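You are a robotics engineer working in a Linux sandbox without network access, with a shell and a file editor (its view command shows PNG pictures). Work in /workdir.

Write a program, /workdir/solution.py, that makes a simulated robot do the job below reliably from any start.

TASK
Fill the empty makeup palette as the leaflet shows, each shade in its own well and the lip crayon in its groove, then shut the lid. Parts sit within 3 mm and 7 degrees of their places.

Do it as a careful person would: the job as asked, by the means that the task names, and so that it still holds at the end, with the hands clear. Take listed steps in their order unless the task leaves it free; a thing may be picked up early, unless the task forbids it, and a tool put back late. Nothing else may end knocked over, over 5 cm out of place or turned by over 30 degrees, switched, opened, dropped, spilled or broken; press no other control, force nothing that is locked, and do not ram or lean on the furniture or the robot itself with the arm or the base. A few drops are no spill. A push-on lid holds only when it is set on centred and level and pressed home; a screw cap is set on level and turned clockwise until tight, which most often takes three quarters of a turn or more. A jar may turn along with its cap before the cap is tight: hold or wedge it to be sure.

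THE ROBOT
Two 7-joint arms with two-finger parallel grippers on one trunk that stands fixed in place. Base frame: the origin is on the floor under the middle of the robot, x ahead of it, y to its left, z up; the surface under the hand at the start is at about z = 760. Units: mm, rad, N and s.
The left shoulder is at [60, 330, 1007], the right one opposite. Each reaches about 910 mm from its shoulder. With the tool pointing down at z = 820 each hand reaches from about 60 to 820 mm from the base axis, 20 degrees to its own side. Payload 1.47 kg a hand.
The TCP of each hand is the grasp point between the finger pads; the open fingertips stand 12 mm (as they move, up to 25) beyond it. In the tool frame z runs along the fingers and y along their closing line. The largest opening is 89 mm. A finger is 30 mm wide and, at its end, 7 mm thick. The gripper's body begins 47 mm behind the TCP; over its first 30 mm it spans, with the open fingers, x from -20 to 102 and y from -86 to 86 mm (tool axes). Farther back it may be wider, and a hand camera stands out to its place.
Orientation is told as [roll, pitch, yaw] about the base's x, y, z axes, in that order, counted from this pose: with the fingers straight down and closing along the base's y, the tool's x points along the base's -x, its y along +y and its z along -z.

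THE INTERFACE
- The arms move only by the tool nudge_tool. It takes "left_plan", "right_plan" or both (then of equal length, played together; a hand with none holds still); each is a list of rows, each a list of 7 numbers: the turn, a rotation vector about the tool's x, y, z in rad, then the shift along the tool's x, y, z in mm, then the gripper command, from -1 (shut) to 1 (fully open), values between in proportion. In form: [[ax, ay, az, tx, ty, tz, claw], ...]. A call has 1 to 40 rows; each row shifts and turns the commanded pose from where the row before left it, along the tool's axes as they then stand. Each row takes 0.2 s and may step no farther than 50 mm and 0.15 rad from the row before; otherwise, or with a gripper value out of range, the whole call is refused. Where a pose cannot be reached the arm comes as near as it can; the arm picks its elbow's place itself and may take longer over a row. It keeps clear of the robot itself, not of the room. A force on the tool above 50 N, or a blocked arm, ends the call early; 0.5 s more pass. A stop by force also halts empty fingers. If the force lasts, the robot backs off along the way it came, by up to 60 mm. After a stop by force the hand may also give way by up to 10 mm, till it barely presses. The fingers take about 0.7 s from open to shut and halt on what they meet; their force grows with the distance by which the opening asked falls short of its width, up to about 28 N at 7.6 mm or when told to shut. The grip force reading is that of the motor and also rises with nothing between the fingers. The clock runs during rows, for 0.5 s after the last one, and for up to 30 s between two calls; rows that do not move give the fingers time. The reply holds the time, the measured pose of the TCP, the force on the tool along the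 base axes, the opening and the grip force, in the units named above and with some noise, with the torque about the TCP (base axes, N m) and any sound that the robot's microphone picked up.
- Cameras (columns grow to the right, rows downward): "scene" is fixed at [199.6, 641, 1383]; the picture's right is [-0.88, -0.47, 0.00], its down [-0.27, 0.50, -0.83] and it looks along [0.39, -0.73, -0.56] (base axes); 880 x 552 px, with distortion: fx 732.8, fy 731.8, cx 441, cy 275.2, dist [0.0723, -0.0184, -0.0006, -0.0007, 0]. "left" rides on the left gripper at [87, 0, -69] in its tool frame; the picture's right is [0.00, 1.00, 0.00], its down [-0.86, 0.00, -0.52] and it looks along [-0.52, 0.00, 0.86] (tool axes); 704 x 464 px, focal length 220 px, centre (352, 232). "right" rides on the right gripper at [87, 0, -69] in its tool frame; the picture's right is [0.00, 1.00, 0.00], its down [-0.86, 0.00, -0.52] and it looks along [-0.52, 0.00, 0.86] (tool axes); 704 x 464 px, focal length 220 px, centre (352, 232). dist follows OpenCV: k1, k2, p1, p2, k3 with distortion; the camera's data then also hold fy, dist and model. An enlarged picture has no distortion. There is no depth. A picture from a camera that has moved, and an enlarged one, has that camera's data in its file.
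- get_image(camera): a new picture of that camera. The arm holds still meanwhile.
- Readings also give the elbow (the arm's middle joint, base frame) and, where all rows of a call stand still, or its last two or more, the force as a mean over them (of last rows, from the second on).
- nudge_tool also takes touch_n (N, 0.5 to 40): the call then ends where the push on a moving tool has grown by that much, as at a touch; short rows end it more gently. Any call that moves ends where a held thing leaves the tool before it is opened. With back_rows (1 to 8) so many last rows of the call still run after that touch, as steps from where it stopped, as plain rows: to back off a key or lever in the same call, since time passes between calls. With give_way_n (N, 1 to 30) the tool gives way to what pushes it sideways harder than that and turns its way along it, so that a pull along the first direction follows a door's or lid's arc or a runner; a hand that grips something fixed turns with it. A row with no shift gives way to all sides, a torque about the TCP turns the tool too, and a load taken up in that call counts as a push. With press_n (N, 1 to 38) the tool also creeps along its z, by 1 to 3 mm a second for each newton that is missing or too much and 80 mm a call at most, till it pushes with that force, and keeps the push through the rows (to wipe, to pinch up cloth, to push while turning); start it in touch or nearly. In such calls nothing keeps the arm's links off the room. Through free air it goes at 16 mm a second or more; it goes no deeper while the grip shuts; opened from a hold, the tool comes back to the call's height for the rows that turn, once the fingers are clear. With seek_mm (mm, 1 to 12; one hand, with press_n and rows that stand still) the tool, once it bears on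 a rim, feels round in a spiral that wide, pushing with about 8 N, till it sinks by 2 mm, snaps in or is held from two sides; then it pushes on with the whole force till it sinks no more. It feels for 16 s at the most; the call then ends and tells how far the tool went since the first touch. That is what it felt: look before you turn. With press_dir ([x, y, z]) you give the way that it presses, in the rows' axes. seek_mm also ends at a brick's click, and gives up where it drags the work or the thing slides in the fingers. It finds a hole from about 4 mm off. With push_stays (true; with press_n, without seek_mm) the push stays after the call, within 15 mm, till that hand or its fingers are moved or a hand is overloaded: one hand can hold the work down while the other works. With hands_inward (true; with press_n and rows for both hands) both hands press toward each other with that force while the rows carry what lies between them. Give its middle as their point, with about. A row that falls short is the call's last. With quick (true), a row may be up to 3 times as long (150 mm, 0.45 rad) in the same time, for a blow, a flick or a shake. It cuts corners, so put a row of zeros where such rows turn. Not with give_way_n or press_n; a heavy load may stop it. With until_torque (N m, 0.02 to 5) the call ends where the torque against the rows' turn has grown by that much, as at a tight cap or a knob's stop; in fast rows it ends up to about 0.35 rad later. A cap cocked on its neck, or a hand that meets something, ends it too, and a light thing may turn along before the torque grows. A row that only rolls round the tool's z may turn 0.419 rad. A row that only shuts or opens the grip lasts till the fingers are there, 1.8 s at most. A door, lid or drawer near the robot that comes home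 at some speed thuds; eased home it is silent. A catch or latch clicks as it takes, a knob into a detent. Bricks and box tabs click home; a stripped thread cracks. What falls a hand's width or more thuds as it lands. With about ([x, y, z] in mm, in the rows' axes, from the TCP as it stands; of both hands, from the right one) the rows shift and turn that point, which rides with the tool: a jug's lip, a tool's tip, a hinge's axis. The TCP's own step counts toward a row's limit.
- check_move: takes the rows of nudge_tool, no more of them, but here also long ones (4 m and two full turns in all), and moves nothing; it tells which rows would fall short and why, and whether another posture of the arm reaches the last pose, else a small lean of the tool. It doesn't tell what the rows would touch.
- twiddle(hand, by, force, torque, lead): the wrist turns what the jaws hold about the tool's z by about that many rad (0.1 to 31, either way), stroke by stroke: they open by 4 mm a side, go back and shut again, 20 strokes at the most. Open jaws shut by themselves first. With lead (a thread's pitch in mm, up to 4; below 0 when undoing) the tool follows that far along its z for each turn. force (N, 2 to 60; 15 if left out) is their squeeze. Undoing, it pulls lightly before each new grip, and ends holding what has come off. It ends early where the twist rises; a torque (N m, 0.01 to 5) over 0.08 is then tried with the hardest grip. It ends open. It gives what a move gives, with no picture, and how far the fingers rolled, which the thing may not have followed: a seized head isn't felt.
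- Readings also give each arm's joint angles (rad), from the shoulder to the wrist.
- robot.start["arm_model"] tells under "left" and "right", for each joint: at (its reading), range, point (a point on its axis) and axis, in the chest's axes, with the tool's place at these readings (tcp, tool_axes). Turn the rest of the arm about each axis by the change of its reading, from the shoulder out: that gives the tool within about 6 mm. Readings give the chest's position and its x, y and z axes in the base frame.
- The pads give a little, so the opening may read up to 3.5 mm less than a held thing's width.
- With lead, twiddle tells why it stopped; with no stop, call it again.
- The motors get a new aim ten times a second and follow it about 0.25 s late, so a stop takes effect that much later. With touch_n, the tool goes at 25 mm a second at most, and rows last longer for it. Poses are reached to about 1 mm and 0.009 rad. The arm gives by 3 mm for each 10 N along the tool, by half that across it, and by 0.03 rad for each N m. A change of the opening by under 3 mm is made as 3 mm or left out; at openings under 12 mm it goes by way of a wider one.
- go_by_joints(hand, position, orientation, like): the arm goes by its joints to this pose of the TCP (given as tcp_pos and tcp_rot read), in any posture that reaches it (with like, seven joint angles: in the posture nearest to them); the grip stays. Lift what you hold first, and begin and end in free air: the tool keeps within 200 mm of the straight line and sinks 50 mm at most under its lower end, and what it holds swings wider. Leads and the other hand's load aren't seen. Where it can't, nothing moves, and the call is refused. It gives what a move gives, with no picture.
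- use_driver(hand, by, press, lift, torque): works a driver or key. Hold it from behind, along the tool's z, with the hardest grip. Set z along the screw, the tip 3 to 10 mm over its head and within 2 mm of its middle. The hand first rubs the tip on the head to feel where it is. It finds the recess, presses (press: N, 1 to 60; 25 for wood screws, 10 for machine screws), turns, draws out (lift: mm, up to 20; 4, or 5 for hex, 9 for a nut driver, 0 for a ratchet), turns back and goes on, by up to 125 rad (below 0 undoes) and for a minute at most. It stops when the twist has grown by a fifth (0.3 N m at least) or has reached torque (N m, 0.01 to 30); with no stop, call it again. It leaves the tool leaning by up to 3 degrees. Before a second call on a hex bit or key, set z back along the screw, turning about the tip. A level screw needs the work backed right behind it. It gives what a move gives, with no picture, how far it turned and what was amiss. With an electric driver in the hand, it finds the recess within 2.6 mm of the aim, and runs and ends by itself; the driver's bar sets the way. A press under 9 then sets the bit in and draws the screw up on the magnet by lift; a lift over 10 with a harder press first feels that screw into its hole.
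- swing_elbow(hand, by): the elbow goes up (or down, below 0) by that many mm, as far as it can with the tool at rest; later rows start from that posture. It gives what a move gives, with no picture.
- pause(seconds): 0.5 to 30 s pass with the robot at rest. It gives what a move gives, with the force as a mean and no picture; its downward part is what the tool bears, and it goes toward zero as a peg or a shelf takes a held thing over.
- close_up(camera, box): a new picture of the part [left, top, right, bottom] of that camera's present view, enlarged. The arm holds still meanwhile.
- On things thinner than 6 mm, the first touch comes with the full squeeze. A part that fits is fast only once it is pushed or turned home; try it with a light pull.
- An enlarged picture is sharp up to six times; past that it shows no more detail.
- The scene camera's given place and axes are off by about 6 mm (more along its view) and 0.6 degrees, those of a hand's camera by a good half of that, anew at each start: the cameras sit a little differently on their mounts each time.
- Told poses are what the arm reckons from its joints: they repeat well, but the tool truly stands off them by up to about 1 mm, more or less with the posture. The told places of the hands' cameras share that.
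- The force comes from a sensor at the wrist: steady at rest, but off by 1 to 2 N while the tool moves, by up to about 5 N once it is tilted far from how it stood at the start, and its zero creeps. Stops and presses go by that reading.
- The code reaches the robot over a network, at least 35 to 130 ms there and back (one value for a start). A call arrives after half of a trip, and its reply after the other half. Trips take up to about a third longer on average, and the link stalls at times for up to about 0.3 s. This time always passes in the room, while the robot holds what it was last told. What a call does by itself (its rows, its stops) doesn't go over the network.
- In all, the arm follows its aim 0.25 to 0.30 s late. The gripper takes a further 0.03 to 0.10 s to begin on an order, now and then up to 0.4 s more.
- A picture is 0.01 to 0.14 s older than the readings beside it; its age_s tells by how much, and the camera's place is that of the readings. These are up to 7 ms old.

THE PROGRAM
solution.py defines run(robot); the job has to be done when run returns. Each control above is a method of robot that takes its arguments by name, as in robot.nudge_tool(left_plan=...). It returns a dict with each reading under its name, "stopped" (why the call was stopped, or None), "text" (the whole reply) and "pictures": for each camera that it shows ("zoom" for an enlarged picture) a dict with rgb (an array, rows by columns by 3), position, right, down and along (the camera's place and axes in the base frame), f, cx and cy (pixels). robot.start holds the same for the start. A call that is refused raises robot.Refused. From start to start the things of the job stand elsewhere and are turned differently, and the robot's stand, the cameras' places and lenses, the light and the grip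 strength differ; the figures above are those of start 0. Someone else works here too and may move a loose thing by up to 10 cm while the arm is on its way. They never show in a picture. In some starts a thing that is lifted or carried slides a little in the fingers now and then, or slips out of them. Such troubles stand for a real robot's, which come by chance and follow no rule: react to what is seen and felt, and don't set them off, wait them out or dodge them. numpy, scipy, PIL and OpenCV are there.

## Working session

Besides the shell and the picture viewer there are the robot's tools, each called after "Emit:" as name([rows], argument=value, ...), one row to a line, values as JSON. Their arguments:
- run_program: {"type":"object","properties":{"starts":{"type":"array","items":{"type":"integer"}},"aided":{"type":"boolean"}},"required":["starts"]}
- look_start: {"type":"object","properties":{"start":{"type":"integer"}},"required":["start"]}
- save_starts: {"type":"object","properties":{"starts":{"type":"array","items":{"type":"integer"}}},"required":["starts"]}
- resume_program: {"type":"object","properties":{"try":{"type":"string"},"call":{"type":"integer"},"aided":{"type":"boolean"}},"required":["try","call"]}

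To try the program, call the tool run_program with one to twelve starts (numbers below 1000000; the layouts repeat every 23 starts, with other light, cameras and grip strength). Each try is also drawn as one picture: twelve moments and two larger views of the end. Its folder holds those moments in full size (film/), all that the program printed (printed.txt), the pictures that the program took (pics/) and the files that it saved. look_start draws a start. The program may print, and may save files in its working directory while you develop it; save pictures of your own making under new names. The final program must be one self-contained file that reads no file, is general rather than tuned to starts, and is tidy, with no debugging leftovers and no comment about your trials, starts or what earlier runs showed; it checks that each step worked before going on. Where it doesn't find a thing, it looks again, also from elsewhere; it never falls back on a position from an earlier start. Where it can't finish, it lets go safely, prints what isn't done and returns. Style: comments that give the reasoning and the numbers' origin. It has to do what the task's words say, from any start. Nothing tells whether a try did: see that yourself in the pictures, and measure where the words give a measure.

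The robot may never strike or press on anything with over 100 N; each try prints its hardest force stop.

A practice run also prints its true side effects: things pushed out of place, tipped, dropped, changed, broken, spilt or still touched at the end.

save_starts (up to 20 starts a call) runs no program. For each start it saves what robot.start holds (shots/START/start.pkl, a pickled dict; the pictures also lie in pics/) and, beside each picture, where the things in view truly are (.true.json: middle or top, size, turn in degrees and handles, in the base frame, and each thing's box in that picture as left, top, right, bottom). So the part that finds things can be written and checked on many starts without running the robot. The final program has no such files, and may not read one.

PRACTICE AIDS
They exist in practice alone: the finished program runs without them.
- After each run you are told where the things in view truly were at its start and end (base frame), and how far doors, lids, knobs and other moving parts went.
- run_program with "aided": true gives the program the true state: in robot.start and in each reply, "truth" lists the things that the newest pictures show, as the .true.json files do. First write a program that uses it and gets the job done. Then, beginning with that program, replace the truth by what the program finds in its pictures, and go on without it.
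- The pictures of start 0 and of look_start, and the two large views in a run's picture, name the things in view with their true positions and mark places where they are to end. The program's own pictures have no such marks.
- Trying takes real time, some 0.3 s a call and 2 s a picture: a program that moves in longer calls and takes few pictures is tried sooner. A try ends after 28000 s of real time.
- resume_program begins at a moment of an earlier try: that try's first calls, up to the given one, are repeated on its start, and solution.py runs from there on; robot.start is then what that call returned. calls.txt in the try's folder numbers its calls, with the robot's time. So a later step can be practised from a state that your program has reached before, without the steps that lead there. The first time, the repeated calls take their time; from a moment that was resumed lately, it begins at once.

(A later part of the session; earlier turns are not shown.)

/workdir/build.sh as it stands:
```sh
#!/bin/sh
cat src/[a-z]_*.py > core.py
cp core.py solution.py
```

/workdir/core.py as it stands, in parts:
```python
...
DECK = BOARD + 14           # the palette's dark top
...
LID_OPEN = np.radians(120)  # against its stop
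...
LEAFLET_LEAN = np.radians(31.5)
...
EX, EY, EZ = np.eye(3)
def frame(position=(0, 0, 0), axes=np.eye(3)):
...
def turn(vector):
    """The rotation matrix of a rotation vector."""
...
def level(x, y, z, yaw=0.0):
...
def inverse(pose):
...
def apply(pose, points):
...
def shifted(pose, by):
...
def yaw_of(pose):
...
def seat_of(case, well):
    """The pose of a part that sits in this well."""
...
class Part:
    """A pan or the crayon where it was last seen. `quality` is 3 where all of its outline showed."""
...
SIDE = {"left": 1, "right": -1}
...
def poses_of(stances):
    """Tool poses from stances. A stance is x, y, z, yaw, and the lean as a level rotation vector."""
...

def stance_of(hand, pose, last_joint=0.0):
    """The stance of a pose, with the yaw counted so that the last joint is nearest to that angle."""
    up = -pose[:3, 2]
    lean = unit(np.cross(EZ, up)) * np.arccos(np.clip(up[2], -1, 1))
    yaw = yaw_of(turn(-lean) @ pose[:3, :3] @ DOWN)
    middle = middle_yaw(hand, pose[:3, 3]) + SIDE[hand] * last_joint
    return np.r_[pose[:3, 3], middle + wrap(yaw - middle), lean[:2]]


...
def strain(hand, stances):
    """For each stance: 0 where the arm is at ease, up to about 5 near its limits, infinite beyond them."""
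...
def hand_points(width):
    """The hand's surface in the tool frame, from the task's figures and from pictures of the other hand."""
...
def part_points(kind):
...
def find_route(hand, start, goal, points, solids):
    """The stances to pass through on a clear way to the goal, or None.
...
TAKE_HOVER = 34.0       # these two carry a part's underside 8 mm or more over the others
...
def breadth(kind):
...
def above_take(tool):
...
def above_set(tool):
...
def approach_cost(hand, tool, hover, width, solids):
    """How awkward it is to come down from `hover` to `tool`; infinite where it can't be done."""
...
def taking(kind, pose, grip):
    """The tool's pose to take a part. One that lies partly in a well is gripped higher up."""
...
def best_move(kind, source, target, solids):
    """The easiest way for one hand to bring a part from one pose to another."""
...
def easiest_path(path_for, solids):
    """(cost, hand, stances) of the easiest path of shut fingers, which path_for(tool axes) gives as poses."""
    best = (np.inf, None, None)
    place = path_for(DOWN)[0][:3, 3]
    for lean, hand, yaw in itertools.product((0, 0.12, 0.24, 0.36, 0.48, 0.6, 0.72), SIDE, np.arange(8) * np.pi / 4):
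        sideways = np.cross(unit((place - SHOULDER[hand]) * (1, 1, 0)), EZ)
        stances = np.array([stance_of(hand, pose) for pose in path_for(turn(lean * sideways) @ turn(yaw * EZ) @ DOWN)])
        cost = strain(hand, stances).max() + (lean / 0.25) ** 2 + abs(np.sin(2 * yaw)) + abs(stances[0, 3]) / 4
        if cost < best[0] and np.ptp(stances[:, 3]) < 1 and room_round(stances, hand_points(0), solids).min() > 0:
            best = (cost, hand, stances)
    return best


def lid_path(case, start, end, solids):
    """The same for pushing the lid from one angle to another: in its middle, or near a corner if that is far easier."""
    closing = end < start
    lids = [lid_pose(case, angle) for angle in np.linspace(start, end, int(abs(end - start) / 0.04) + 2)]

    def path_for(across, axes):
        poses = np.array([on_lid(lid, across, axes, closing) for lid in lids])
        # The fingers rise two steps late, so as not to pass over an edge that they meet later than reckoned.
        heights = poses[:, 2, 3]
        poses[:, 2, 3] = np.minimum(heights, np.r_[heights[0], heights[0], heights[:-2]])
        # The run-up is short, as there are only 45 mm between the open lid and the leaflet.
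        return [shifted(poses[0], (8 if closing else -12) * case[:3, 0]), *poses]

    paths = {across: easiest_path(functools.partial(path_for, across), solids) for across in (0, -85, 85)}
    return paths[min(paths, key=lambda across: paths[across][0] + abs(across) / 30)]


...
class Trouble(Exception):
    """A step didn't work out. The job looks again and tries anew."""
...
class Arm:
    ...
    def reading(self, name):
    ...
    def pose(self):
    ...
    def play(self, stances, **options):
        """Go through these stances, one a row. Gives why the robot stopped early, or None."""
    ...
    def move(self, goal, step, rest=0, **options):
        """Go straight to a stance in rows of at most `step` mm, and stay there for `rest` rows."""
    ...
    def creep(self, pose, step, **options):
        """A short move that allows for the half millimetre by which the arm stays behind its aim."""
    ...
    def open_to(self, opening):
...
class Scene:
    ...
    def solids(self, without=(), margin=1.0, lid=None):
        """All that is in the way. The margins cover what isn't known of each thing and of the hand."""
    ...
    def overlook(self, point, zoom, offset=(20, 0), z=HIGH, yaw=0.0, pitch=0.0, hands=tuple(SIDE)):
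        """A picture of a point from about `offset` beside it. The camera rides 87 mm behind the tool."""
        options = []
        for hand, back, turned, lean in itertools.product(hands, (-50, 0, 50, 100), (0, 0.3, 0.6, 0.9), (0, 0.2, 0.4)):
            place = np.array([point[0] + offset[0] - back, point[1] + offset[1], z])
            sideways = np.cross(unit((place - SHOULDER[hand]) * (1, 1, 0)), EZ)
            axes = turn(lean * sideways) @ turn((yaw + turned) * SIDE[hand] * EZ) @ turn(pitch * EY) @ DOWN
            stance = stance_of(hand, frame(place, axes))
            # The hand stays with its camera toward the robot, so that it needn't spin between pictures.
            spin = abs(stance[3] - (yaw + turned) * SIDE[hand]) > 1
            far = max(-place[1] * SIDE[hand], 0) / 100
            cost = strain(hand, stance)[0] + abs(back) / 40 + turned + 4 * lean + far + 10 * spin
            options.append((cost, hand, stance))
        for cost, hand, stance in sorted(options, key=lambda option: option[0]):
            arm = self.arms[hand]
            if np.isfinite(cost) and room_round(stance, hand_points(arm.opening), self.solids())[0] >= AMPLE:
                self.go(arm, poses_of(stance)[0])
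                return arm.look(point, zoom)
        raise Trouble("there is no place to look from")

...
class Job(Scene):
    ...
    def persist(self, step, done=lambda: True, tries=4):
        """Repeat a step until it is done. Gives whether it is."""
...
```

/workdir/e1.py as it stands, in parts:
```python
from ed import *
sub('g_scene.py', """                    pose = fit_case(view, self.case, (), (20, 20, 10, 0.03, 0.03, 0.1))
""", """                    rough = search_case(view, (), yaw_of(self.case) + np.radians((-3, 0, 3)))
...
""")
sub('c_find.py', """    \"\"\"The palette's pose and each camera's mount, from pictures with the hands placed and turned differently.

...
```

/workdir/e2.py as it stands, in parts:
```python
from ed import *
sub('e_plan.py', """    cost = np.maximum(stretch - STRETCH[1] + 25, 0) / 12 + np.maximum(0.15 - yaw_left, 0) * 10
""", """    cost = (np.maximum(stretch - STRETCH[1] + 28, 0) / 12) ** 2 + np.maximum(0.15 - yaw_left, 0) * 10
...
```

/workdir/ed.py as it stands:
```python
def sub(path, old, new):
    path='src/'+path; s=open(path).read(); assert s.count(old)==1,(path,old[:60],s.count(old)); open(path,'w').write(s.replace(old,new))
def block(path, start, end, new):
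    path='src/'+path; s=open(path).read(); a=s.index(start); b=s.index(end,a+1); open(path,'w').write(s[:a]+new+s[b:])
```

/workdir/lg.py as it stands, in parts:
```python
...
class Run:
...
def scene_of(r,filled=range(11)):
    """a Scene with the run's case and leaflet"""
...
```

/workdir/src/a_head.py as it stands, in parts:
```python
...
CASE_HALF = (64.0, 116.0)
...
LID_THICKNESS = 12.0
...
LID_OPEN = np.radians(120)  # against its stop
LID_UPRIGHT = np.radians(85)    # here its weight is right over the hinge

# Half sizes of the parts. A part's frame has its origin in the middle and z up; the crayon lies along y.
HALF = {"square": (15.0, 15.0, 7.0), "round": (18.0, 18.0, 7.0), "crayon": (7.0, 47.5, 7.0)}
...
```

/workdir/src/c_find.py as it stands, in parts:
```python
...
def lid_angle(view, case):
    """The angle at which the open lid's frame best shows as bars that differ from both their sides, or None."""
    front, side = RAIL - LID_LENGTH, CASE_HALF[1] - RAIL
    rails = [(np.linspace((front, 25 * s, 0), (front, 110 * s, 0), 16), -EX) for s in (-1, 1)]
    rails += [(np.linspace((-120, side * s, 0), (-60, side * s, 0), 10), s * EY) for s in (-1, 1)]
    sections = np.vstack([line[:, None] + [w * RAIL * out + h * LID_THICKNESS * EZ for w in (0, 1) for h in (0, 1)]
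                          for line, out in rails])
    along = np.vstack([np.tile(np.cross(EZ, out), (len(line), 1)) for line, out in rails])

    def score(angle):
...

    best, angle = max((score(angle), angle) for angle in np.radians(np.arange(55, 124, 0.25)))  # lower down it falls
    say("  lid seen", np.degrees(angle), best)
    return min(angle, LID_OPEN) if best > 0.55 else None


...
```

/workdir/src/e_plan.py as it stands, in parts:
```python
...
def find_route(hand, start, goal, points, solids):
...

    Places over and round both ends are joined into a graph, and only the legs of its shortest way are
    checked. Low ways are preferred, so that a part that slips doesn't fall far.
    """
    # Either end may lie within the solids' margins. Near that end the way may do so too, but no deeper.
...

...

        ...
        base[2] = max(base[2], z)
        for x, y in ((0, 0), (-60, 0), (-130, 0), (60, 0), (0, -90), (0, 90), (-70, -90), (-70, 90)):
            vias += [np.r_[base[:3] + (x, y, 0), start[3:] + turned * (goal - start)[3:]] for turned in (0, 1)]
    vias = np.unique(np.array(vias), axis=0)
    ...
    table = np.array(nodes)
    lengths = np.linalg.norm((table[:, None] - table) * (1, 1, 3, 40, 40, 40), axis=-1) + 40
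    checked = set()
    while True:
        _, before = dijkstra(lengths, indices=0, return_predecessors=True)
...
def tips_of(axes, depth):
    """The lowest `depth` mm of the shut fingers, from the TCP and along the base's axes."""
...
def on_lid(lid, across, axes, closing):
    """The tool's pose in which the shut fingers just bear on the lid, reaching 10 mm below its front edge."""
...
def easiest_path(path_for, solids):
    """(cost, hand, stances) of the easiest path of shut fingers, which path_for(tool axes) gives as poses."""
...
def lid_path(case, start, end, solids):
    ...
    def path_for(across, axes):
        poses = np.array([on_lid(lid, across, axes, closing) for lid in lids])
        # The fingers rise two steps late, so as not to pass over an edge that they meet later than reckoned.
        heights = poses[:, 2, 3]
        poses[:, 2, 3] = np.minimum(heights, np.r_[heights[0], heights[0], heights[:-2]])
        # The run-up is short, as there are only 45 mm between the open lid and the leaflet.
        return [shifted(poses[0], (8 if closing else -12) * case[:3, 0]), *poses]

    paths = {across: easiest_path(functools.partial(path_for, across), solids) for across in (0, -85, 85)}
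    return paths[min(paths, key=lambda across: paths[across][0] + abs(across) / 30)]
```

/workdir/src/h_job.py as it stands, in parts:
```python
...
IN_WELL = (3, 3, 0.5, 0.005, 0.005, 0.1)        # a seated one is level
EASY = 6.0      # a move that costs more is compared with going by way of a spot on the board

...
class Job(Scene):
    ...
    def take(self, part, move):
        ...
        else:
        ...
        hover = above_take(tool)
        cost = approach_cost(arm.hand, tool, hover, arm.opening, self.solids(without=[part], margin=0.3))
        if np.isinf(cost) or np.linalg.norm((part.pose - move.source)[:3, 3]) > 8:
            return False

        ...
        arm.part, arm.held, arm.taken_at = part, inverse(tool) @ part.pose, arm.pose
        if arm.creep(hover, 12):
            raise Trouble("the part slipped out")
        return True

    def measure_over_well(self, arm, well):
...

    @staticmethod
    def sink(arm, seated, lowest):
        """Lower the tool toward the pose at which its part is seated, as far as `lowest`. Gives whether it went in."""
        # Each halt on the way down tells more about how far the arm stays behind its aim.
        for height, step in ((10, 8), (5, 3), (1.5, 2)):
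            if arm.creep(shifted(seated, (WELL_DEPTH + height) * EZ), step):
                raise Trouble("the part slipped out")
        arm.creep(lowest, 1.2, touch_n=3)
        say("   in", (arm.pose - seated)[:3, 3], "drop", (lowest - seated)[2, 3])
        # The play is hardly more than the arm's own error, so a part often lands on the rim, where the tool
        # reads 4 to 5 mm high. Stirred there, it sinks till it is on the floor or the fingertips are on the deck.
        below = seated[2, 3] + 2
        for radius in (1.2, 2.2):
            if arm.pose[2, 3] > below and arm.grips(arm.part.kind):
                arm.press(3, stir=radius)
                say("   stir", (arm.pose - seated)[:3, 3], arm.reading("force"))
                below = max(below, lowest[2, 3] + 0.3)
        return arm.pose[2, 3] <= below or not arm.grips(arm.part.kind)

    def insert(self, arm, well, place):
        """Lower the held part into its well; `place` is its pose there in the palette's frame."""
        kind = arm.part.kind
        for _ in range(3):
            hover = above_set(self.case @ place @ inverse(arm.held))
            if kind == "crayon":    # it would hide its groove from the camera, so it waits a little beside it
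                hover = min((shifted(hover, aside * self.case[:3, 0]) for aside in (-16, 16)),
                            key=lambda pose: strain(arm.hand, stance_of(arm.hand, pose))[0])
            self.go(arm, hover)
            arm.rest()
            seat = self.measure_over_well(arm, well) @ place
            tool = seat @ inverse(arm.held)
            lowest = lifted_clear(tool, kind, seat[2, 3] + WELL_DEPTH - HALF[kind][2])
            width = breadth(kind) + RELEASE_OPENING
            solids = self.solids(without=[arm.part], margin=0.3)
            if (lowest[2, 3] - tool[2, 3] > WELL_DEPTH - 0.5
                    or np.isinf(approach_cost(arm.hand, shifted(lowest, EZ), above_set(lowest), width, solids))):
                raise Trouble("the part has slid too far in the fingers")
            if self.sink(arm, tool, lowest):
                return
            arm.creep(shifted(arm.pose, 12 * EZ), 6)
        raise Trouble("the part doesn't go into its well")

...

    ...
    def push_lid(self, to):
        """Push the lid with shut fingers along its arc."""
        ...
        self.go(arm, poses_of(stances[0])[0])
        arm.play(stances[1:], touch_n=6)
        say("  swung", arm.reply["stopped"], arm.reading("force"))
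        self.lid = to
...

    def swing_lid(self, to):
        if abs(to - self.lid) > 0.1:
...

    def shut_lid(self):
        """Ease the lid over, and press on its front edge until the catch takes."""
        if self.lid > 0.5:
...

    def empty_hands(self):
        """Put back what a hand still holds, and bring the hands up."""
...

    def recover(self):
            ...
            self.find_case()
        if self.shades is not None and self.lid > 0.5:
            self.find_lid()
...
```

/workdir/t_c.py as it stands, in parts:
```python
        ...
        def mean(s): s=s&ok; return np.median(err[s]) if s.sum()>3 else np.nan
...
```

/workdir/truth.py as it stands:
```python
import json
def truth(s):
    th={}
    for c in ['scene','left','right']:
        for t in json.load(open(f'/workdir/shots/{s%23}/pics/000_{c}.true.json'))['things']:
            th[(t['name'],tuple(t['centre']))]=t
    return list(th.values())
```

```bash
cd /workdir && grep -B2 -A12 "stopped in row 37" runs/0[23]*/say.txt | cut -c1-230; grep -h "^lid" runs/0[23]*/say.txt | cut -c1-150 | sort | awk '{print}' | head -60; tail -28 runs/037_start58/calls.txt | tr '\n' ';'
```

```text
runs/030_start19/say.txt-  lid seen 120.25 0.91
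runs/030_start19/say.txt-lid right [751.22 -71.21 913.38  -1.57   0.08  -0.22] [554.32 -71.06 849.83  -1.57   0.08  -0.22]
runs/030_start19/say.txt:  swung stopped in row 37 (right hand): the force on the tool changed by as much as was asked; the commanded pose now lies on the row's line, as far along as the tool got [-0.3, -0.7, 0.3]
runs/030_start19/say.txt-short [542.33 -74.14 867.79   0.    -0.08  -0.09] [-5.93  0.24 -2.89 -0.01  0.01  0.  ] [0.543, 0.545, 0.195, 1.635, -0.138, 0.86, -2.363]
runs/030_start19/say.txt-TROUBLE the left arm fell short
runs/030_start19/say.txt-  touch 6.78 [0.2, -0.2, 1.2] False
runs/030_start19/say.txt-  press 6.38 [-0.7, 0.6, 3.3] False None
runs/030_start19/say.txt-  press 5.68 [-1.9, 1.6, 6.1] False None
runs/030_start19/say.txt-  press 5.38 [-2.6, 2.3, 7.9] False None
runs/030_start19/say.txt-  press 4.88 [-3.9, 3.3, 10.9] False None
runs/030_start19/say.txt-  press 3.08 [-3.8, 3.4, 10.5] False None
runs/030_start19/say.txt-    ['heard: click'] 668.0
runs/030_start19/say.txt-  press 1.28 [-2.9, 2.2, 11.1] True None
runs/030_start19/say.txt-  touch 1.78 [0.1, -0.2, 1.1] True
lid left [ 437.23 -103.91  911.23    0.      0.     -0.  ] [ 526.79 -106.17  936.38    0.      0.     -0.  ]
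lid left [ 437.37 -104.5   911.23    0.      0.     -0.  ] [ 526.92 -106.42  936.76    0.      0.     -0.  ]
lid left [749.3   30.48 914.1    1.57  -0.14  -0.33] [551.67  30.8  850.55   1.57  -0.14  -0.33]
lid left [750.93  32.37 915.67   0.    -0.14  -0.33] [558.46  31.61 852.12   0.    -0.14  -0.33]
lid left [752.11  30.44 915.67   0.    -0.14  -0.33] [559.64  31.13 852.12   0.    -0.14  -0.33]
lid left [799.61  80.83 913.75   1.57  -0.11  -0.34] [601.17  80.34 850.2    1.57  -0.11  -0.34]
lid left [799.86  82.24 916.31   0.    -0.15  -0.46] [605.8   82.4  852.76   0.    -0.15  -0.46]
lid right [ 438.99 -106.12  911.23   -0.      0.     -0.  ] [ 628.73 -108.54  847.69    0.      0.     -0.  ]
lid right [ 583.17 -107.63  923.71    0.      0.     -0.  ] [ 499.44 -105.83  906.84    0.      0.     -0.  ]
lid right [ 583.68 -107.6   923.66    0.      0.     -0.  ] [ 499.37 -105.47  906.84    0.      0.     -0.  ]
lid right [ 797.72 -121.85  913.53   -1.57    0.1    -0.35] [ 599.6  -122.25  849.98   -1.57    0.1    -0.35]
lid right [ 799.49 -121.89  913.52   -1.57    0.1    -0.35] [ 601.29 -121.48  849.97   -1.57    0.1    -0.35]
lid right [538.93 -54.92 914.56  -0.     0.12  -0.21] [747.32 -56.73 851.01   0.     0.12  -0.21]
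lid right [539.73 -56.45 914.92   0.     0.12  -0.21] [747.6  -59.   851.02   0.     0.12  -0.21]
lid right [541.2  -83.73 914.58   0.     0.11  -0.21] [750.65 -76.68 851.03   0.     0.11  -0.21]
lid right [542.51 -81.09 911.23  -0.     0.    -0.  ] [632.09 -78.22 936.38   0.     0.    -0.  ]
lid right [543.58 -83.01 914.93   0.     0.11  -0.21] [752.57 -75.06 851.03   0.     0.11  -0.21]
lid right [543.69 -81.14 911.23   0.     0.    -0.  ] [633.3  -77.49 936.38   0.     0.    -0.  ]
lid right [543.82 -82.17 911.23   0.     0.    -0.  ] [633.41 -78.94 936.38   0.     0.    -0.  ]
lid right [686.78 -77.01 925.57   0.     0.04  -0.11] [601.94 -79.73 908.7    0.     0.04  -0.11]
lid right [688.7  -75.76 925.52   0.     0.04  -0.11] [603.27 -79.24 908.7    0.     0.04  -0.11]
lid right [689.29 -77.45 925.46   0.     0.04  -0.11] [603.31 -80.55 908.7    0.     0.04  -0.11]
lid right [749.23 -20.17 914.15  -1.57   0.15  -0.33] [551.58 -20.67 850.6   -1.57   0.15  -0.33]
lid right [751.22 -71.21 913.38  -1.57   0.08  -0.22] [554.32 -71.06 849.83  -1.57   0.08  -0.22]
lid right [751.74 -71.92 913.38  -1.57   0.08  -0.23] [554.13 -70.93 849.83  -1.57   0.08  -0.23]
lid right [752.26 -22.98 915.67  -0.     0.15  -0.33] [559.81 -22.14 852.12   0.     0.15  -0.33]
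lid right [754.51 -70.9  914.57   0.     0.08  -0.22] [562.82 -71.07 851.02   0.     0.08  -0.22]
lid right [797.19 -70.54 917.37   0.     0.16  -0.45] [604.62 -69.5  852.77   0.     0.16  -0.45]
lid right [799.68 -71.81 916.32   0.     0.16  -0.45] [605.62 -72.03 852.77   0.     0.16  -0.45]
lid right [799.75 -69.87 916.32   0.     0.16  -0.45] [605.66 -69.2  852.77   0.     0.16  -0.45]
lid right [800.24 -23.1  916.34   0.     0.18  -0.44] [606.13 -23.4  852.8    0.     0.18  -0.44]
lid right [800.53 -73.94 916.31   0.     0.16  -0.45] [606.47 -74.05 852.77   0.     0.16  -0.45]
lid right [839.02 -63.45 917.26   0.     0.19  -0.57] [645.23 -66.1  853.01  -0.     0.19  -0.57]
lid right [839.12 -63.33 916.91   0.     0.19  -0.57] [644.82 -65.76 853.01   0.     0.19  -0.57]
lid right [840.2  -62.99 916.56   0.     0.19  -0.57] [645.41 -66.14 853.01  -0.     0.19  -0.57]
lid right [840.51 -63.14 916.56   0.     0.19  -0.57] [645.73 -66.39 853.01   0.     0.19  -0.57]
lid right [843.86 -71.61 914.51  -1.57   0.19  -0.57] [645.44 -71.15 849.91  -1.57   0.19  -0.57]
lid right [848.59 -71.14 916.54   0.     0.19  -0.57] [653.73 -71.55 853.     0.     0.19  -0.57]
450 695.6 s nudge_tool;451 696.8 s nudge_tool;452 698.0 s nudge_tool;453 704.0 s nudge_tool;454 704.8 s nudge_tool;455 705.5 s nudge_tool;456 706.3 s nudge_tool;457 707.1 s nudge_tool;458 707.9 s nudge_tool;459 708.7 s nudge_tool;460 709.5 s nudge_tool;461 710.3 s nudge_tool;462 711.1 s nudge_tool;463 711.9 s nudge_tool;464 712.6 s nudge_tool;465 713.4 s nudge_tool;466 714.2 s nudge_tool;467 715.0 s nudge_tool;468 715.8 s nudge_tool;469 716.8 s nudge_tool;470 719.2 s nudge_tool;471 721.6 s nudge_tool;472 723.0 s nudge_tool;473 726.8 s nudge_tool;474 728.0 s nudge_tool;475 729.2 s nudge_tool;476 730.4 s nudge_tool;477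 731.5 s nudge_tool;
```

```bash
cd /workdir && grep -H -B3 "left the tool" runs/0[123]*/say.txt | grep -v TROUBLE | grep "take\|stop:" | cut -c1-200 | sed 's/the commanded pose is now the measured one//' | head -70; ls runs/03[1-4]*/ -d; grep -A6 "^lid" runs/030_start19/say.txt | cut -c1-200
```

```text
runs/025_start7/say.txt-  take left [422.79 286.82 772.7 ] change [-0.5  -0.24  0.34] [1.31 0.73 0.81] 3.0
runs/025_start7/say.txt:    stop: stopped in row 4 (left hand): the held thing left the tool; 
runs/027_start10/say.txt-  take right [461.72 228.25 772.58] change [-0.57  0.07  1.  ] [-3.56 -0.73 -0.43] 3.0
runs/027_start10/say.txt:    stop: stopped in row 3 (right hand): the held thing left the tool; 
runs/027_start12/say.txt-  take right [ 563.74 -294.57  772.7 ] change [ 0.04 -0.55  1.23] [-9.06 -0.14 -1.02] 3.0
runs/027_start12/say.txt:    stop: stopped in row 6 (right hand): the held thing left the tool; 
runs/028_start16/say.txt-  take left [493.88 229.68 773.  ] change [-0.46  0.86  1.04] [ 1.75 -0.9   0.12] 3.0
runs/028_start16/say.txt:    stop: stopped in row 1 (left hand): the held thing left the tool; 
runs/030_start18/say.txt-  take left [488.74  64.3  772.94] change [0.08 0.52 0.5 ] [-0.4   0.08 -0.  ] 3.0
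runs/030_start18/say.txt:    stop: stopped in row 5 (left hand): the held thing left the tool; 
runs/035_start36/say.txt-  take right [577.94 115.93 772.85] change [-0.38 -0.35  1.02] [-0.09  0.25 -0.07] 3.0
runs/035_start36/say.txt:    stop: stopped in row 2 (right hand): the held thing left the tool; 
runs/037_start63/say.txt-  take right [ 599.44 -285.67  773.  ] change [-0.73 -0.32  1.09] [-0.44  0.13 -0.28] 3.0
runs/037_start63/say.txt:    stop: stopped in row 1 (right hand): the held thing left the tool; 
runs/037_start64/say.txt-  take right [ 421.12 -228.32  773.  ] change [-0.98  0.22 -0.64] [-0.1  -0.    0.19] 2.92
runs/037_start64/say.txt:    stop: stopped in row 1 (right hand): the held thing left the tool;      heard: thud 702.9
runs/031_start19/
runs/032_start19/
runs/033_start19/
runs/034_start19/
lid right [751.74 -71.92 913.38  -1.57   0.08  -0.23] [554.13 -70.93 849.83  -1.57   0.08  -0.23]
  swung None [-0.5, -1.0, -0.1]
  touch -4.39 [0.1, 0.0, 0.3] False
TROUBLE the lid hasn't come down
  lid seen 120.25 0.91
lid right [751.22 -71.21 913.38  -1.57   0.08  -0.22] [554.32 -71.06 849.83  -1.57   0.08  -0.22]
  swung stopped in row 37 (right hand): the force on the tool changed by as much as was asked; the commanded pose now lies on the row's line, as far along as the tool got [-0.3, -0.7, 0.3]
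short [542.33 -74.14 867.79   0.    -0.08  -0.09] [-5.93  0.24 -2.89 -0.01  0.01  0.  ] [0.543, 0.545, 0.195, 1.635, -0.138, 0.86, -2.363]
TROUBLE the left arm fell short
  touch 6.78 [0.2, -0.2, 1.2] False
  press 6.38 [-0.7, 0.6, 3.3] False None
  press 5.68 [-1.9, 1.6, 6.1] False None
```

```bash
cd /workdir && tail -25 runs/034_start19/solution.py; sed -n 436,453p runs/037_start58/calls.txt | tr '\n' ';'; cat > solution.py <<'EOF'
def run(robot):
    print(robot.start['text'][:1200])
EOF
```

```text
def run(robot):
    print(robot.start["text"])
    robot.close_up(camera="scene", box=[200, 100, 600, 420])
436 673.2 s nudge_tool;437 674.4 s nudge_tool;438 675.6 s nudge_tool;439 677.0 s nudge_tool;440 678.1 s nudge_tool;441 679.3 s nudge_tool;442 680.5 s nudge_tool;443 681.7 s nudge_tool;444 683.4 s nudge_tool;445 684.4 s nudge_tool;446 685.8 s nudge_tool;447 689.4 s nudge_tool;448 693.2 s nudge_tool;449 694.4 s nudge_tool;450 695.6 s nudge_tool;451 696.8 s nudge_tool;452 698.0 s nudge_tool;453 704.0 s nudge_tool;
```

Emit:
resume_program(try="runs/037_start58", call=453)

```text
start 58: the program ran to its end; ended at 704 s after 0 calls; force stops 0; side effects: none; picture: runs/039_start58/film.png
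truly, at the start (base frame, mm): refill case middle [687.0, -70.0, 773.0], turned -90.0 degrees; eyeshadow refill middle [664.0, -257.0, 773.0], turned 127.0 degrees; eyeshadow refill middle [718.0, 145.0, 773.0], turned -127.0 degrees; eyeshadow refill middle [514.0, -163.0, 772.0], turned 35.0 degrees; eyeshadow refill middle [738.0, 221.0, 769.0], turned -55.0 degrees; eyeshadow refill middle [512.0, -222.0, 772.0], turned 16.0 degrees; eyeshadow refill middle [553.0, 36.0, 773.0], turned 55.0 degrees; eyeshadow refill middle [627.0, 149.0, 773.0], turned -118.0 degrees; eyeshadow refill middle [562.0, -295.0, 773.0], turned 147.0 degrees; blush refill middle [677.0, 203.0, 772.0], turned -5.0 degrees; blush refill middle [628.0, -360.0, 767.0], turned 5.0 degrees; lip crayon middle [578.0, -113.0, 773.0], turned 107.0 degrees; project board middle [652.0, -70.0, 765.0], turned -90.0 degrees; bangle middle [725.0, 367.0, 765.0], turned -58.0 degrees
truly, at the end (base frame, mm): refill case middle [687.0, -71.0, 773.0], turned -90.0 degrees; eyeshadow refill middle [722.0, 17.0, 781.0], turned 90.0 degrees; eyeshadow refill middle [723.0, -25.0, 781.0], turned -90.0 degrees; eyeshadow refill middle [722.0, -67.0, 781.0], turned 180.0 degrees; eyeshadow refill middle [722.0, -108.0, 781.0], turned 90.0 degrees; eyeshadow refill middle [676.0, 17.0, 781.0], turned 90.0 degrees; eyeshadow refill middle [676.0, -24.0, 781.0], turned 90.0 degrees; eyeshadow refill middle [677.0, -66.0, 781.0], turned -90.0 degrees; eyeshadow refill middle [677.0, -109.0, 781.0], turned 180.0 degrees; blush refill middle [722.0, -156.0, 781.0], turned -6.0 degrees; blush refill middle [676.0, -156.0, 781.0], turned 5.0 degrees; lip crayon middle [641.0, -46.0, 781.0], turned 90.0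 degrees; project board middle [652.0, -70.0, 765.0], turned -90.0 degrees; refill case lid middle [796.0, -71.0, 833.0], turned to 120.0 degrees (shut 0.0, open 120.0); palette leaflet middle [900.0, 5.0, 893.0], turned -90.0 degrees; mirror light knob middle [962.0, -321.0, 790.0], turned to 0.0 degrees (shut 0.0, open 120.0)
truly, parts that move: refill case lid turns from 0 (shut) to 120 (open) degrees: 120 at the start, 115.4 to 120 on the way, 120 at the end; mirror light knob turns from 0 (shut) to 120 (open) degrees: 0 at the start, 0 to 0 on the way, 0 at the end; mirror head turns from 0 (shut) to 180 (open) degrees: 0 at the start, 0 to 0 on the way, 0 at the end; palette lid turns from 0 (shut) to 135 (open) degrees: -0 at the start, -0 to -0 on the way, -0 at the end
time: 704.0
left_tcp_pos: [642.4, -73.7, 817.2]
left_tcp_rot: [-0.073, -0.1, 0.005]
left_force: [0.3, -0.2, 0.0]
left_moment: [0.02, 0.03, 0.02]
left_gripper_width: 0.0
left_finger_force: 13.2
left_joint angles: [0.414, 0.939, 0.319, 1.138, -0.302, 0.984, -2.395]
left_elbow: [297.0, 207.9, 1140.0]
right_tcp_pos: [399.9, -439.8, 1020.3]
right_tcp_rot: [0.005, 0.0, -1.567]
right_force: [0.0, 0.3, 0.0]
right_moment: [-0.03, 0.01, -0.01]
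right_gripper_width: 0.0
right_finger_force: 18.6
right_joint angles: [-0.089, -0.422, -0.19, 2.292, -0.08, 1.264, -1.812]
right_elbow: [-14.1, -333.0, 1294.8]
left joints allow a turn about the tool's z of: [0.698, -5.934]
chest position: [0.0, 0.1, 1007.0]
chest axes: [[1.0, 0.0, 0.0], [0.0, 1.0, 0.0], [0.0, 0.0, 1.0]]
```

```bash
cd /workdir && cat > t_w.py <<'EOF'
import core,sys
from core import *
from truth import truth
from multiprocessing import Pool
np.set_printoptions(suppress=True,precision=0,linewidth=200)
def layout(s):
    T=truth(s); c=[t for t in T if t['name']=='refill case'][0]; b=[t for t in T if t['name']=='project board'][0]['centre']
    case=level(*c['centre'][:2],DECK,np.radians(c['yaw']+90)); parts=[]
    for t in T:
        k={'eyeshadow refill':'square','blush refill':'round','lip crayon':'crayon'}.get(t['name'])
        if k: parts.append(Part(k,level(*t['centre'],np.radians(t['yaw']+90)),None,t['tilt']))
    leaf=frame((b[0]+183,b[1]-77,822),turn((LEAFLET_LEAN-np.pi/2)*EY))
    return case,parts,leaf,b
def job(s):
    case,parts,leaf,b=layout(s); edge=b[0]-167
    sc=Scene.__new__(Scene); sc.case=case; sc.leaflet=leaf; sc.lid=LID_OPEN; sc.seated={}; sc.loose=list(parts); row=[]
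    for w,p in enumerate(parts):
        S=sc.solids(without=[p]); m=best_move(p.kind,p.pose,seat_of(case,w),S)
        if m.hand is None: row.append('      --      ')
        else:
            tool=taking(p.kind,m.source,m.grip); held=inverse(tool)@m.source
            up=shifted(tool,TAKE_HOVER*EZ); ok=np.isfinite(approach_cost(m.hand,tool,up,breadth(p.kind),sc.solids(without=[p],margin=0.3)))
            a=stance_of(m.hand,up if ok else above_take(tool)); g=stance_of(m.hand,above_set(m.target@m.grip))
            pts=np.vstack([hand_points(breadth(p.kind)),apply(held,part_points(p.kind))])
            r=find_route(m.hand,a,g,pts,sc.solids(without=[p],margin=4))
            if r is None: row.append('   noroute    ')
            else:
                P=np.array([(q@held)[:3,3] for q in poses_of(np.array([a,*r]))])
                row.append(f"{' ' if ok else '!'}{p.pose[0,3]-edge:3.0f}>{P[:,0].min()-edge:3.0f} z{P[:,2].max()-773:3.0f} ")
        sc.loose.remove(p); sc.seated[w]=p
    return f'{s:2d} '+''.join(row)
if __name__=='__main__':
    for x in Pool(2).imap(job,range(23)): print(x,flush=True)
EOF
time python3 t_w.py
```

```text
 0  296>206 z 34   33> 33 z 34   93> 93 z 34   39> 39 z 34  103>103 z 34  135>135 z 34  233>191 z 34  286>191 z 34  229>229 z 30   23> 23 z 32   99> 99 z 34 
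 1  288>190 z 32       --        56> 56 z 34  115>115 z 30  112>112 z 33   82> 82 z 34  182>182 z 34   58> 58 z 78  234>193 z 34  136>136 z 34   40>-20 z171 
 2  143>143 z 34  131>131 z 34  193>193 z 34   45> 45 z 34  272>191 z 34  203>191 z 34   62> 62 z 34   84> 84 z 34  225>225 z 31   37> 37 z 34   36> 36 z 34 
 3   22> 22 z 32   26> 26 z 33  152>152 z 31  206>206 z 34   49> 49 z 34   67> 67 z 34  245>191 z 34   86> 86 z 34   96> 96 z 34  280>191 z 34   40> 40 z 34 
 4   50> 50 z 34   59> 59 z 82   24> 24 z 82  223>193 z 34  208>208 z 34       --       160>160 z 34  128>128 z 32  209>191 z 34 ! 82> 38 z163       --      
 5   37> 37 z 34   85> 85 z 34  128>128 z 30  225>225 z 34  269>191 z 34  137>137 z 30   77> 77 z 34  109>109 z 34  243>237 z 34  216>191 z 34   33> 33 z 34 
 6   53> 53 z 34  251>237 z 34   43> 43 z 34  228>228 z 34  246>191 z 34  100>100 z 34  115>115 z 34   37> 37 z 34   42> 42 z 34  141>141 z 32   91> 91 z 34 
 7   18> 18 z 31   57> 57 z 34  133>133 z 34  172>172 z 32   37> 37 z 34   37> 37 z 34   88> 88 z 34  104>104 z 34  100>100 z 34  258>191 z 34   62> 62 z 34 
 8  122>122 z 34  205>205 z 31   74> 74 z 34   41> 41 z 34   64> 64 z 32  106>106 z 34  114>114 z 30   57> 57 z 34  257>237 z 34  180>180 z 34   52> 52 z 34 
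 9  113>113 z 31   59> 59 z 34  149>149 z 34   83> 83 z 34  185>185 z 34  284>191 z 34   29> 29 z 33  259>191 z 34   27> 27 z 33   27> 27 z 33   89> 89 z 34 
10  109>109 z 34   19> 19 z 31  250>237 z 34   76> 76 z 34  274>191 z 34  283>177 z 34  133>133 z 34  123>123 z 34   23> 23 z 32   49> 49 z 34   72> 72 z 34 
11   99> 99 z 34  129>129 z 34   80> 80 z 34  221>221 z 34  215>191 z 34  206>191 z 34   44> 44 z 34  153>153 z 31   70> 70 z 34   45> 45 z 34   62> 62 z 34 
12  179>179 z 34  233>233 z 34   29> 29 z 33  253>237 z 30   27> 27 z 33   68> 68 z 34  142>142 z 34   77> 77 z 34  192>192 z 33  143>143 z 30   93> 93 z 34 
13   45> 45 z 34  101>101 z 34  254>237 z 34  279>209 z 34  296>189 z 34   54> 54 z 34  211>191 z 34   96> 96 z 34  126>126 z 31  202>192 z 34   91> 91 z 34 
14   42> 42 z 34  257>237 z 34  251>237 z 34   68> 68 z 34  290>191 z 30   66> 66 z 34  130>130 z 34  100>100 z 34  195>195 z 34   42> 42 z 34   62> 62 z 34 
15   50> 50 z 34  199>199 z 31   88> 88 z 34  275>205 z 34   37> 37 z 34   45> 45 z 34  197>191 z 34  242>191 z 31   47> 47 z 34  264>191 z 34  143>143 z 34 
16  208>208 z 34  109>109 z 34  131>131 z 34  144>144 z 31   54> 54 z 34  262>191 z 34  102>102 z 34  148>148 z 34   40> 40 z 34   50> 50 z 34   67> 67 z 34 
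17  187>187 z 34   97> 97 z 34   96> 96 z 34   99> 99 z 34  166>166 z 34  102>102 z 34  245>191 z 34  257>191 z 34  237>237 z 34   42> 42 z 34   79> 79 z 34 
18       --        51> 30 z164  101>101 z 34  160>160 z 34  257>232 z 34   28> 28 z 82   94> 94 z 34  272>235 z 30  103>103 z 34   39> 39 z163 ! 37> 32 z 82 
19   75> 75 z 34  122>122 z 34  111>111 z 34   80> 80 z 34   85> 85 z 34  138>138 z 32   21> 21 z 31  120>120 z 34  253>237 z 34  305>191 z 33   79> 79 z 34 
20  291>221 z 34   95> 95 z 34   72> 72 z 34   23> 23 z 32  124>124 z 34  109>109 z 34  178>178 z 34  162>162 z 34  194>194 z 34   52> 52 z 34  257>156 z 34 
21   74> 74 z 34  196>196 z 32  233>233 z 34   55> 55 z 34   99> 99 z 34  108>108 z 34  200>191 z 34  291>191 z 33  107>107 z 33  198>191 z 34   62> 62 z 34 
22  236>236 z 34  249>237 z 34  107>107 z 34  149>149 z 34   34> 34 z 34   76> 76 z 34   38> 38 z 34  297>191 z 30   48> 48 z 34  278>191 z 34  166>156 z 34 
real	0m36.018s
user	1m2.396s
sys	0m0.211s
```

```bash
cd /workdir && cat > e4.py <<'EOF'
from ed import *
sub('e_plan.py', """    checked. Low ways are preferred, so that a part that slips doesn't fall far.
""", """    checked. Ways that keep low and back from the table's front edge are preferred, so that a part that
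    slips doesn't fall far.
""")
sub('e_plan.py', """        for x, y in ((0, 0), (-60, 0), (-130, 0), (60, 0), (0, -90), (0, 90), (-70, -90), (-70, 90)):
""", """        for x, y in ((60, 0), (-130, 0), *itertools.product((0, -60), (0, -90, 90)), (0, -210), (0, 210)):
""")
sub('e_plan.py', """(1, 1, 3, 40, 40, 40), axis=-1) + 40
""", """(1, 1, 3, 40, 40, 40), axis=-1) + 40
    lengths += 6 * np.maximum(min(start[0], goal[0]) - table[:, 0], 0)
""")
EOF
python3 e4.py && ./build.sh && time python3 t_w.py | grep "^ 1\|^ 4\|^18\|noroute"
```

```text
 1  288>190 z 32       --        56> 56 z 34  115>115 z 30  112>112 z 33   82> 82 z 34  182>182 z 34   58> 58 z 34  234>193 z 34  136>136 z 34   40> 40 z 86 
 4   50> 50 z 34   59> 59 z 82   24> 24 z 32  223>193 z 34  208>208 z 34       --       160>160 z 34  128>128 z 32  209>191 z 34 ! 82> 38 z163       --      
18       --        51> 51 z 34  101>101 z 34  160>160 z 34  257>232 z 34   28> 28 z 33   94> 94 z 34  272>235 z 30  103>103 z 34   39> 39 z 78 ! 37> 32 z 34 
real	0m25.378s
user	0m49.346s
sys	0m0.177s
```

```bash
cd /workdir && cat > e5.py <<'EOF'
from ed import *
sub('h_job.py', """        cost = approach_cost(arm.hand, tool, hover, arm.opening, self.solids(without=[part], margin=0.3))
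        if np.isinf(cost) or np.linalg.norm((part.pose - move.source)[:3, 3]) > 8:
""", """        solids = self.solids(without=[part], margin=0.3)
        cost = approach_cost(arm.hand, tool, hover, arm.opening, solids)
        if np.isinf(cost) or np.linalg.norm((part.pose - move.source)[:3, 3]) > 8:
""")
sub('h_job.py', """        if arm.creep(hover, 12):
            raise Trouble("the part slipped out")
        return True
""", """        # It is lifted straight up where there is room, so that it falls back onto its place if it slips.
        overhead = shifted(tool, TAKE_HOVER * EZ)
        if np.isfinite(approach_cost(arm.hand, tool, overhead, breadth(kind), solids)):
            hover = overhead
        if arm.creep(hover, 12):
            raise Trouble("the part slipped out")
        return True
""")
block('e_plan.py', """        poses = np.array([on_lid(lid, across, axes, closing) for lid in lids])
""", """        # The run-up is short""", """        poses = [on_lid(lid, across, axes, closing) for lid in lids]
""")
block('h_job.py', """        arm.play(stances[1:], touch_n=6)
""", """    def swing_lid""", """        # The fingers rise two steps late, so as not to pass over an edge that they meet later than reckoned.
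        # Where they meet it sooner they may jam on it, and then go on along the arc itself.
        late = stances.copy()
        late[2:, 2] = np.minimum(stances[2:, 2], stances[:-2, 2])
        reached = 0
        for path in (late, stances, stances):
            arm.play(path[reached + 1:], touch_n=6)
            reached = np.linalg.norm((path - arm.aim)[:, :3], axis=1).argmin()
            say("  swung", reached, len(path), arm.reading("force"))
        arm.move(stances[max(reached - 3, 0)], 10)
        if reached < len(stances) - 1:
            raise Trouble("the lid doesn't give way")
        self.lid = to

""")
block('h_job.py', """    def shut_lid(self):
""", """    def empty_hands""", '''    @staticmethod
    def press_lid(arm, shut, force):
        """Come down on the lid till it clicks or bears this force. `shut` is the stance on a shut lid.

        Gives the height over that: about 1 mm if the lid is shut, 6 on the catch, below 0 with no lid there.
        """
        arm.clicked, unloaded = False, np.array(arm.reading("force"))
        arm.move(shut, 2, touch_n=2.5)
        # Each 2 mm adds 3.5 N through the arm's give. A press by force would strike the lid as the catch
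        # gives way; this one eases off.
        for _ in range(25):
            height = arm.pose[2, 3] - shut[2]
            say("  press", height, arm.reading("force"), arm.clicked)
            if arm.clicked or np.linalg.norm(arm.reading("force") - unloaded) > force or height < NO_LID:
                break
            arm.move(arm.aim - np.r_[2 * EZ, 0, 0, 0], 3)
        arm.move(shut + np.r_[16 * EZ, 0, 0, 0], 6)
        return height

    def shut_lid(self):
        """Ease the lid over, press on its front edge until the catch takes, and feel whether it stays down."""
        if self.lid > 0.5:
            self.push_lid(0.3)
        spot = apply(self.case, (-CASE_HALF[0] + 8, 0, LID_THICKNESS))
        _, hand, stances = easiest_path(
            lambda axes: [frame(spot + z * EZ - tips_of(axes, 0.5).mean(0), axes) for z in (50, 0)],
            self.solids(without=["lid"]))
        if hand is None:
            raise Trouble("the lid can't be reached")
        say("lid press", hand, stances[1])
        arm = self.arms[hand]
        arm.open_to(0)
        self.go(arm, poses_of(stances[0])[0])
        self.press_lid(arm, stances[1], 43)     # a catch takes up to 35 N at the tab, which has more leverage
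        height = self.press_lid(arm, stances[1], 3)
        arm.move(stances[0], 15)
        if height < NO_LID:
            self.lid = LID_OPEN
            raise Trouble("the lid hasn't come down")
        if height > 4.2:
            raise Trouble("the catch hasn't taken")

''')
sub('h_job.py', """EASY = 6.0 """, """NO_LID = -1.5   # fingers this far below a shut lid's top are halfway to the parts under it
EASY = 6.0 """)
EOF
python3 e5.py && sed -n '/def push_lid/,/def swing_lid/p' src/h_job.py
```

```text
    def push_lid(self, to):
        """Push the lid with shut fingers along its arc."""
        _, hand, stances = lid_path(self.case, self.lid, to, self.solids(without=["lid"]))
        if hand is None:
            raise Trouble("the lid can't be reached")
        say("lid", hand, stances[0], stances[-1])
        arm = self.arms[hand]
        arm.open_to(0)
        self.go(arm, poses_of(stances[0])[0])
        # The fingers rise two steps late, so as not to pass over an edge that they meet later than reckoned.
        # Where they meet it sooner they may jam on it, and then go on along the arc itself.
        late = stances.copy()
        late[2:, 2] = np.minimum(stances[2:, 2], stances[:-2, 2])
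        reached = 0
        for path in (late, stances, stances):
            arm.play(path[reached + 1:], touch_n=6)
            reached = np.linalg.norm((path - arm.aim)[:, :3], axis=1).argmin()
            say("  swung", reached, len(path), arm.reading("force"))
        arm.move(stances[max(reached - 3, 0)], 10)
        if reached < len(stances) - 1:
            raise Trouble("the lid doesn't give way")
        self.lid = to

    def swing_lid(self, to):
```

```bash
cd /workdir && cat > e6.py <<'EOF'
from ed import *
sub('h_job.py', """        if reached < len(stances) - 1:
            raise Trouble("the lid doesn't give way")
        self.lid = to
""", """        self.lid += (to - self.lid) * reached / (len(stances) - 1)
""")
sub('h_job.py', '''"""Push the lid with shut fingers along its arc."""''', '''"""Push the lid with shut fingers along its arc, as far toward this angle as it gives way."""''')
sub('h_job.py', """        if self.lid > 0.5:
            self.push_lid(0.3)
""", """        if self.lid > LID_FALLS:
            self.push_lid(0.3)      # any farther, and the fingers would reach down to the parts
        if self.lid > LID_FALLS:
            raise Trouble("the lid doesn't give way")
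        self.lid = 0.0
""")
sub('h_job.py', "if self.shades is not None and self.lid > 0.5:", "if self.shades is not None and self.lid > LID_FALLS:")
sub('a_head.py', """LID_UPRIGHT = np.radians(85)    # here its weight is right over the hinge
""", """LID_UPRIGHT = np.radians(85)    # here its weight is right over the hinge
LID_FALLS = np.radians(55)      # lower down, the hinge's friction doesn't hold it
""")
sub('c_find.py', """    best, angle = max((score(angle), angle) for angle in np.radians(np.arange(55, 124, 0.25)))  # lower down it falls
""", """    best, angle = max((score(angle), angle) for angle in np.arange(LID_FALLS, LID_OPEN + 0.07, 0.004))
""")
EOF
python3 e6.py && ./build.sh && python3 names.py && grep -h "lid seen" runs/0[23]*/say.txt | awk '{print $4}' | sort -n | tr '\n' ' ' | cut -c1-600; echo; cat > t_x.py <<'EOF'
from lg import *
from t_w import layout
for s in (0,1,2,4,5,6,9,12,13,18,19):
    case,parts,leaf,b=layout(s)
    sc=Scene.__new__(Scene); sc.case=case; sc.leaflet=leaf; sc.lid=LID_OPEN; sc.seated={w:None for w in range(11)}; sc.loose=[]
    spot = apply(case, (-CASE_HALF[0] + 8, 0, LID_THICKNESS))
    c, hand, stances = easiest_path(lambda axes: [frame(spot + z * EZ - tips_of(axes, 0.5).mean(0), axes) for z in (50, 0)], sc.solids(without=["lid"]))
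    c2,h2,st=lid_path(case,LID_OPEN,0.3,sc.solids(without=['lid']))
    print(s,round(c,2),hand,stances[1],'| swing',round(c2,2),h2,st[0],st[-1])
EOF
python3 t_x.py; sed -n 425,445p runs/037_start58/calls.txt | tr '\n' ';'
```

```text
unused []
0.53 0.55 0.58 0.64 0.64 0.65 0.66 0.66 0.66 0.66 0.68 0.68 0.68 0.69 0.69 0.69 0.69 0.7 0.71 0.72 0.72 0.72 0.72 0.73 0.73 0.74 0.74 0.75 0.76 0.76 0.76 0.77 0.77 0.78 0.78 0.78 0.78 0.79 0.79 0.79 0.79 0.8 0.8 0.8 0.8 0.81 0.81 0.81 0.81 0.82 0.82 0.82 0.82 0.82 0.83 0.83 0.83 0.83 0.83 0.84 0.84 0.85 0.85 0.85 0.85 0.85 0.85 0.86 0.86 0.86 0.86 0.86 0.86 0.87 0.87 0.87 0.87 0.87 0.87 0.87 0.87 0.88 0.88 0.88 0.89 0.89 0.89 0.89 0.89 0.89 0.9 0.9 0.9 0.91 0.91 0.92 

0 0.0 left [581. -20. 816.   0.   0.  -0.] | swing 5.3 right [801. -23. 916.   0.   0.  -0.] [607. -23. 853.   0.   0.  -0.]
1 2.07 right [775. -54. 820.   0.   0.  -0.] | swing 0.92 right [538. -54. 915.   0.   0.  -0.] [746. -58. 851.   0.   0.  -0.]
2 0.0 left [481.  80. 816.   0.   0.  -0.] | swing 0.62 left [704.  80. 913.   2.  -0.  -0.] [507.  80. 849.   2.  -0.  -0.]
4 2.07 right [776. -71. 820.   0.   0.  -0.] | swing 0.92 right [539. -83. 915.   0.   0.  -0.] [749. -76. 851.   0.   0.  -0.]
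5 0.0 left [481. -70. 816.   0.   0.  -0.] | swing 0.62 right [704. -70. 913.  -2.   0.  -0.] [507. -70. 849.  -2.   0.  -0.]
6 0.0 right [ 581. -120.  816.    0.    0.   -0.] | swing 2.95 right [ 799. -121.  914.   -2.    0.   -0.] [ 601. -121.  850.   -2.    0.   -0.]
9 0.0 left [581.  80. 816.   0.   0.  -0.] | swing 3.69 left [800.  82. 916.   0.  -0.  -0.] [606.  82. 853.   0.  -0.  -0.]
12 0.0 right [631. -70. 816.   0.   0.  -0.] | swing 5.15 right [ 842. -156.  903.   -2.    0.   -0.] [ 660. -156.  846.   -2.    0.   -0.]
13 0.0 right [623. -64. 816.  -0.   0.  -0.] | swing 7.1 right [840. -63. 917.   0.   0.  -1.] [645. -67. 853.   0.   0.  -1.]
18 0.0 right [ 664. -109.  816.    0.    0.   -0.] | swing 0.0 right [ 436. -105.  911.    0.    0.   -0.] [ 626. -108.  848.    0.    0.   -0.]
19 0.0 left [531. -70. 816.   0.   0.  -0.] | swing 1.68 right [751. -71. 913.  -2.   0.  -0.] [554. -71. 850.  -2.   0.  -0.]
425 654.5 s close_up;426 656.1 s nudge_tool;427 656.1 s close_up;428 657.6 s nudge_tool;429 657.8 s close_up;430 661.4 s nudge_tool;431 664.4 s nudge_tool;432 664.5 s close_up;433 667.2 s nudge_tool;434 670.9 s nudge_tool;435 672.0 s nudge_tool;436 673.2 s nudge_tool;437 674.4 s nudge_tool;438 675.6 s nudge_tool;439 677.0 s nudge_tool;440 678.1 s nudge_tool;441 679.3 s nudge_tool;442 680.5 s nudge_tool;443 681.7 s nudge_tool;444 683.4 s nudge_tool;445 684.4 s nudge_tool;
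```

```bash
cd /workdir && cat > e7.py <<'EOF'
from ed import *
sub('e_plan.py', """        cost = strain(hand, stances).max() + (lean / 0.25) ** 2 + abs(np.sin(2 * yaw)) + abs(stances[0, 3]) / 4
""", """        cost = (strain(hand, stances).max() + (lean / 0.25) ** 2 + abs(np.sin(2 * yaw)) + abs(stances[0, 3]) / 4
                + crossing(hand, place) / 200)
""")
sub('e_plan.py', '''def stance_of(hand, pose, last_joint=0.0):
''', '''def crossing(hand, place):
    """How far a place lies over on the other hand's side."""
    return max(-place[1] * SIDE[hand], 0)


def stance_of(hand, pose, last_joint=0.0):
''')
sub('g_scene.py', """            far = max(-place[1] * SIDE[hand], 0) / 100
            cost = strain(hand, stance)[0] + abs(back) / 40 + turned + 4 * lean + far + 10 * spin
""", """            awkward = abs(back) / 40 + turned + 4 * lean + crossing(hand, place) / 100 + 10 * spin
            cost = strain(hand, stance)[0] + awkward
""")
EOF
python3 e7.py && ./build.sh && cat > mk_resume.py <<'EOF'
"""solution.py that only shuts the lid, for resuming a run after its inspection"""
import sys
from lg import *
r=Run(sys.argv[1]); sc=scene_of(r); extra=sys.argv[2] if len(sys.argv)>2 else ''
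c=[e for e in r.log if e['what']=='case' and e['result'] is not None and e['by'].startswith('track')][-1]['result']
case=level(*c[:2,3],DECK,yaw_of(c))
mounts={x['view']['hand']:x['view']['mount'].tolist() for x in r.log if x['view']}
src=open('core.py').read()
if 'corner' in extra: src=src.replace('for across in (0, -85, 85)','for across in (-85, 85)')
if 'middle' in extra: src=src.replace('for across in (0, -85, 85)','for across in (0,)')
open('solution.py','w').write(src+f'''

def _run(robot):
    pics = {{}}
    for h in SIDE:
        got = robot.get_image(camera=h); pics.update(got["pictures"])
    class R:
        start = dict(got, pictures=pics)
        def __getattr__(s, k): return getattr(robot, k)
    job = Job(R()); job.case = np.array({case.tolist()}); job.leaflet = np.array({sc.leaflet.tolist()})
    job.shades = []; job.seated = {{w: None for w in range(11)}}
    for h, m in {mounts}.items():
        job.arms[h].mount = np.array(m); job.arms[h].opening = job.arms[h].width
    {"job.lid = 0.0" if "nolid" in extra else ""}
    print(job.persist(job.shut_lid)); job.persist(job.withdraw)
    print(open("say.txt").read())
''')
import re
calls=[l.split() for l in open(r.dir+'/calls.txt')]
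print(r.dir,[c[0] for c in calls if c[-1]=='close_up'][-3:])
EOF
python3 mk_resume.py 037_start58 middle
```

```text
runs/037_start58 ['427', '429', '432']
```

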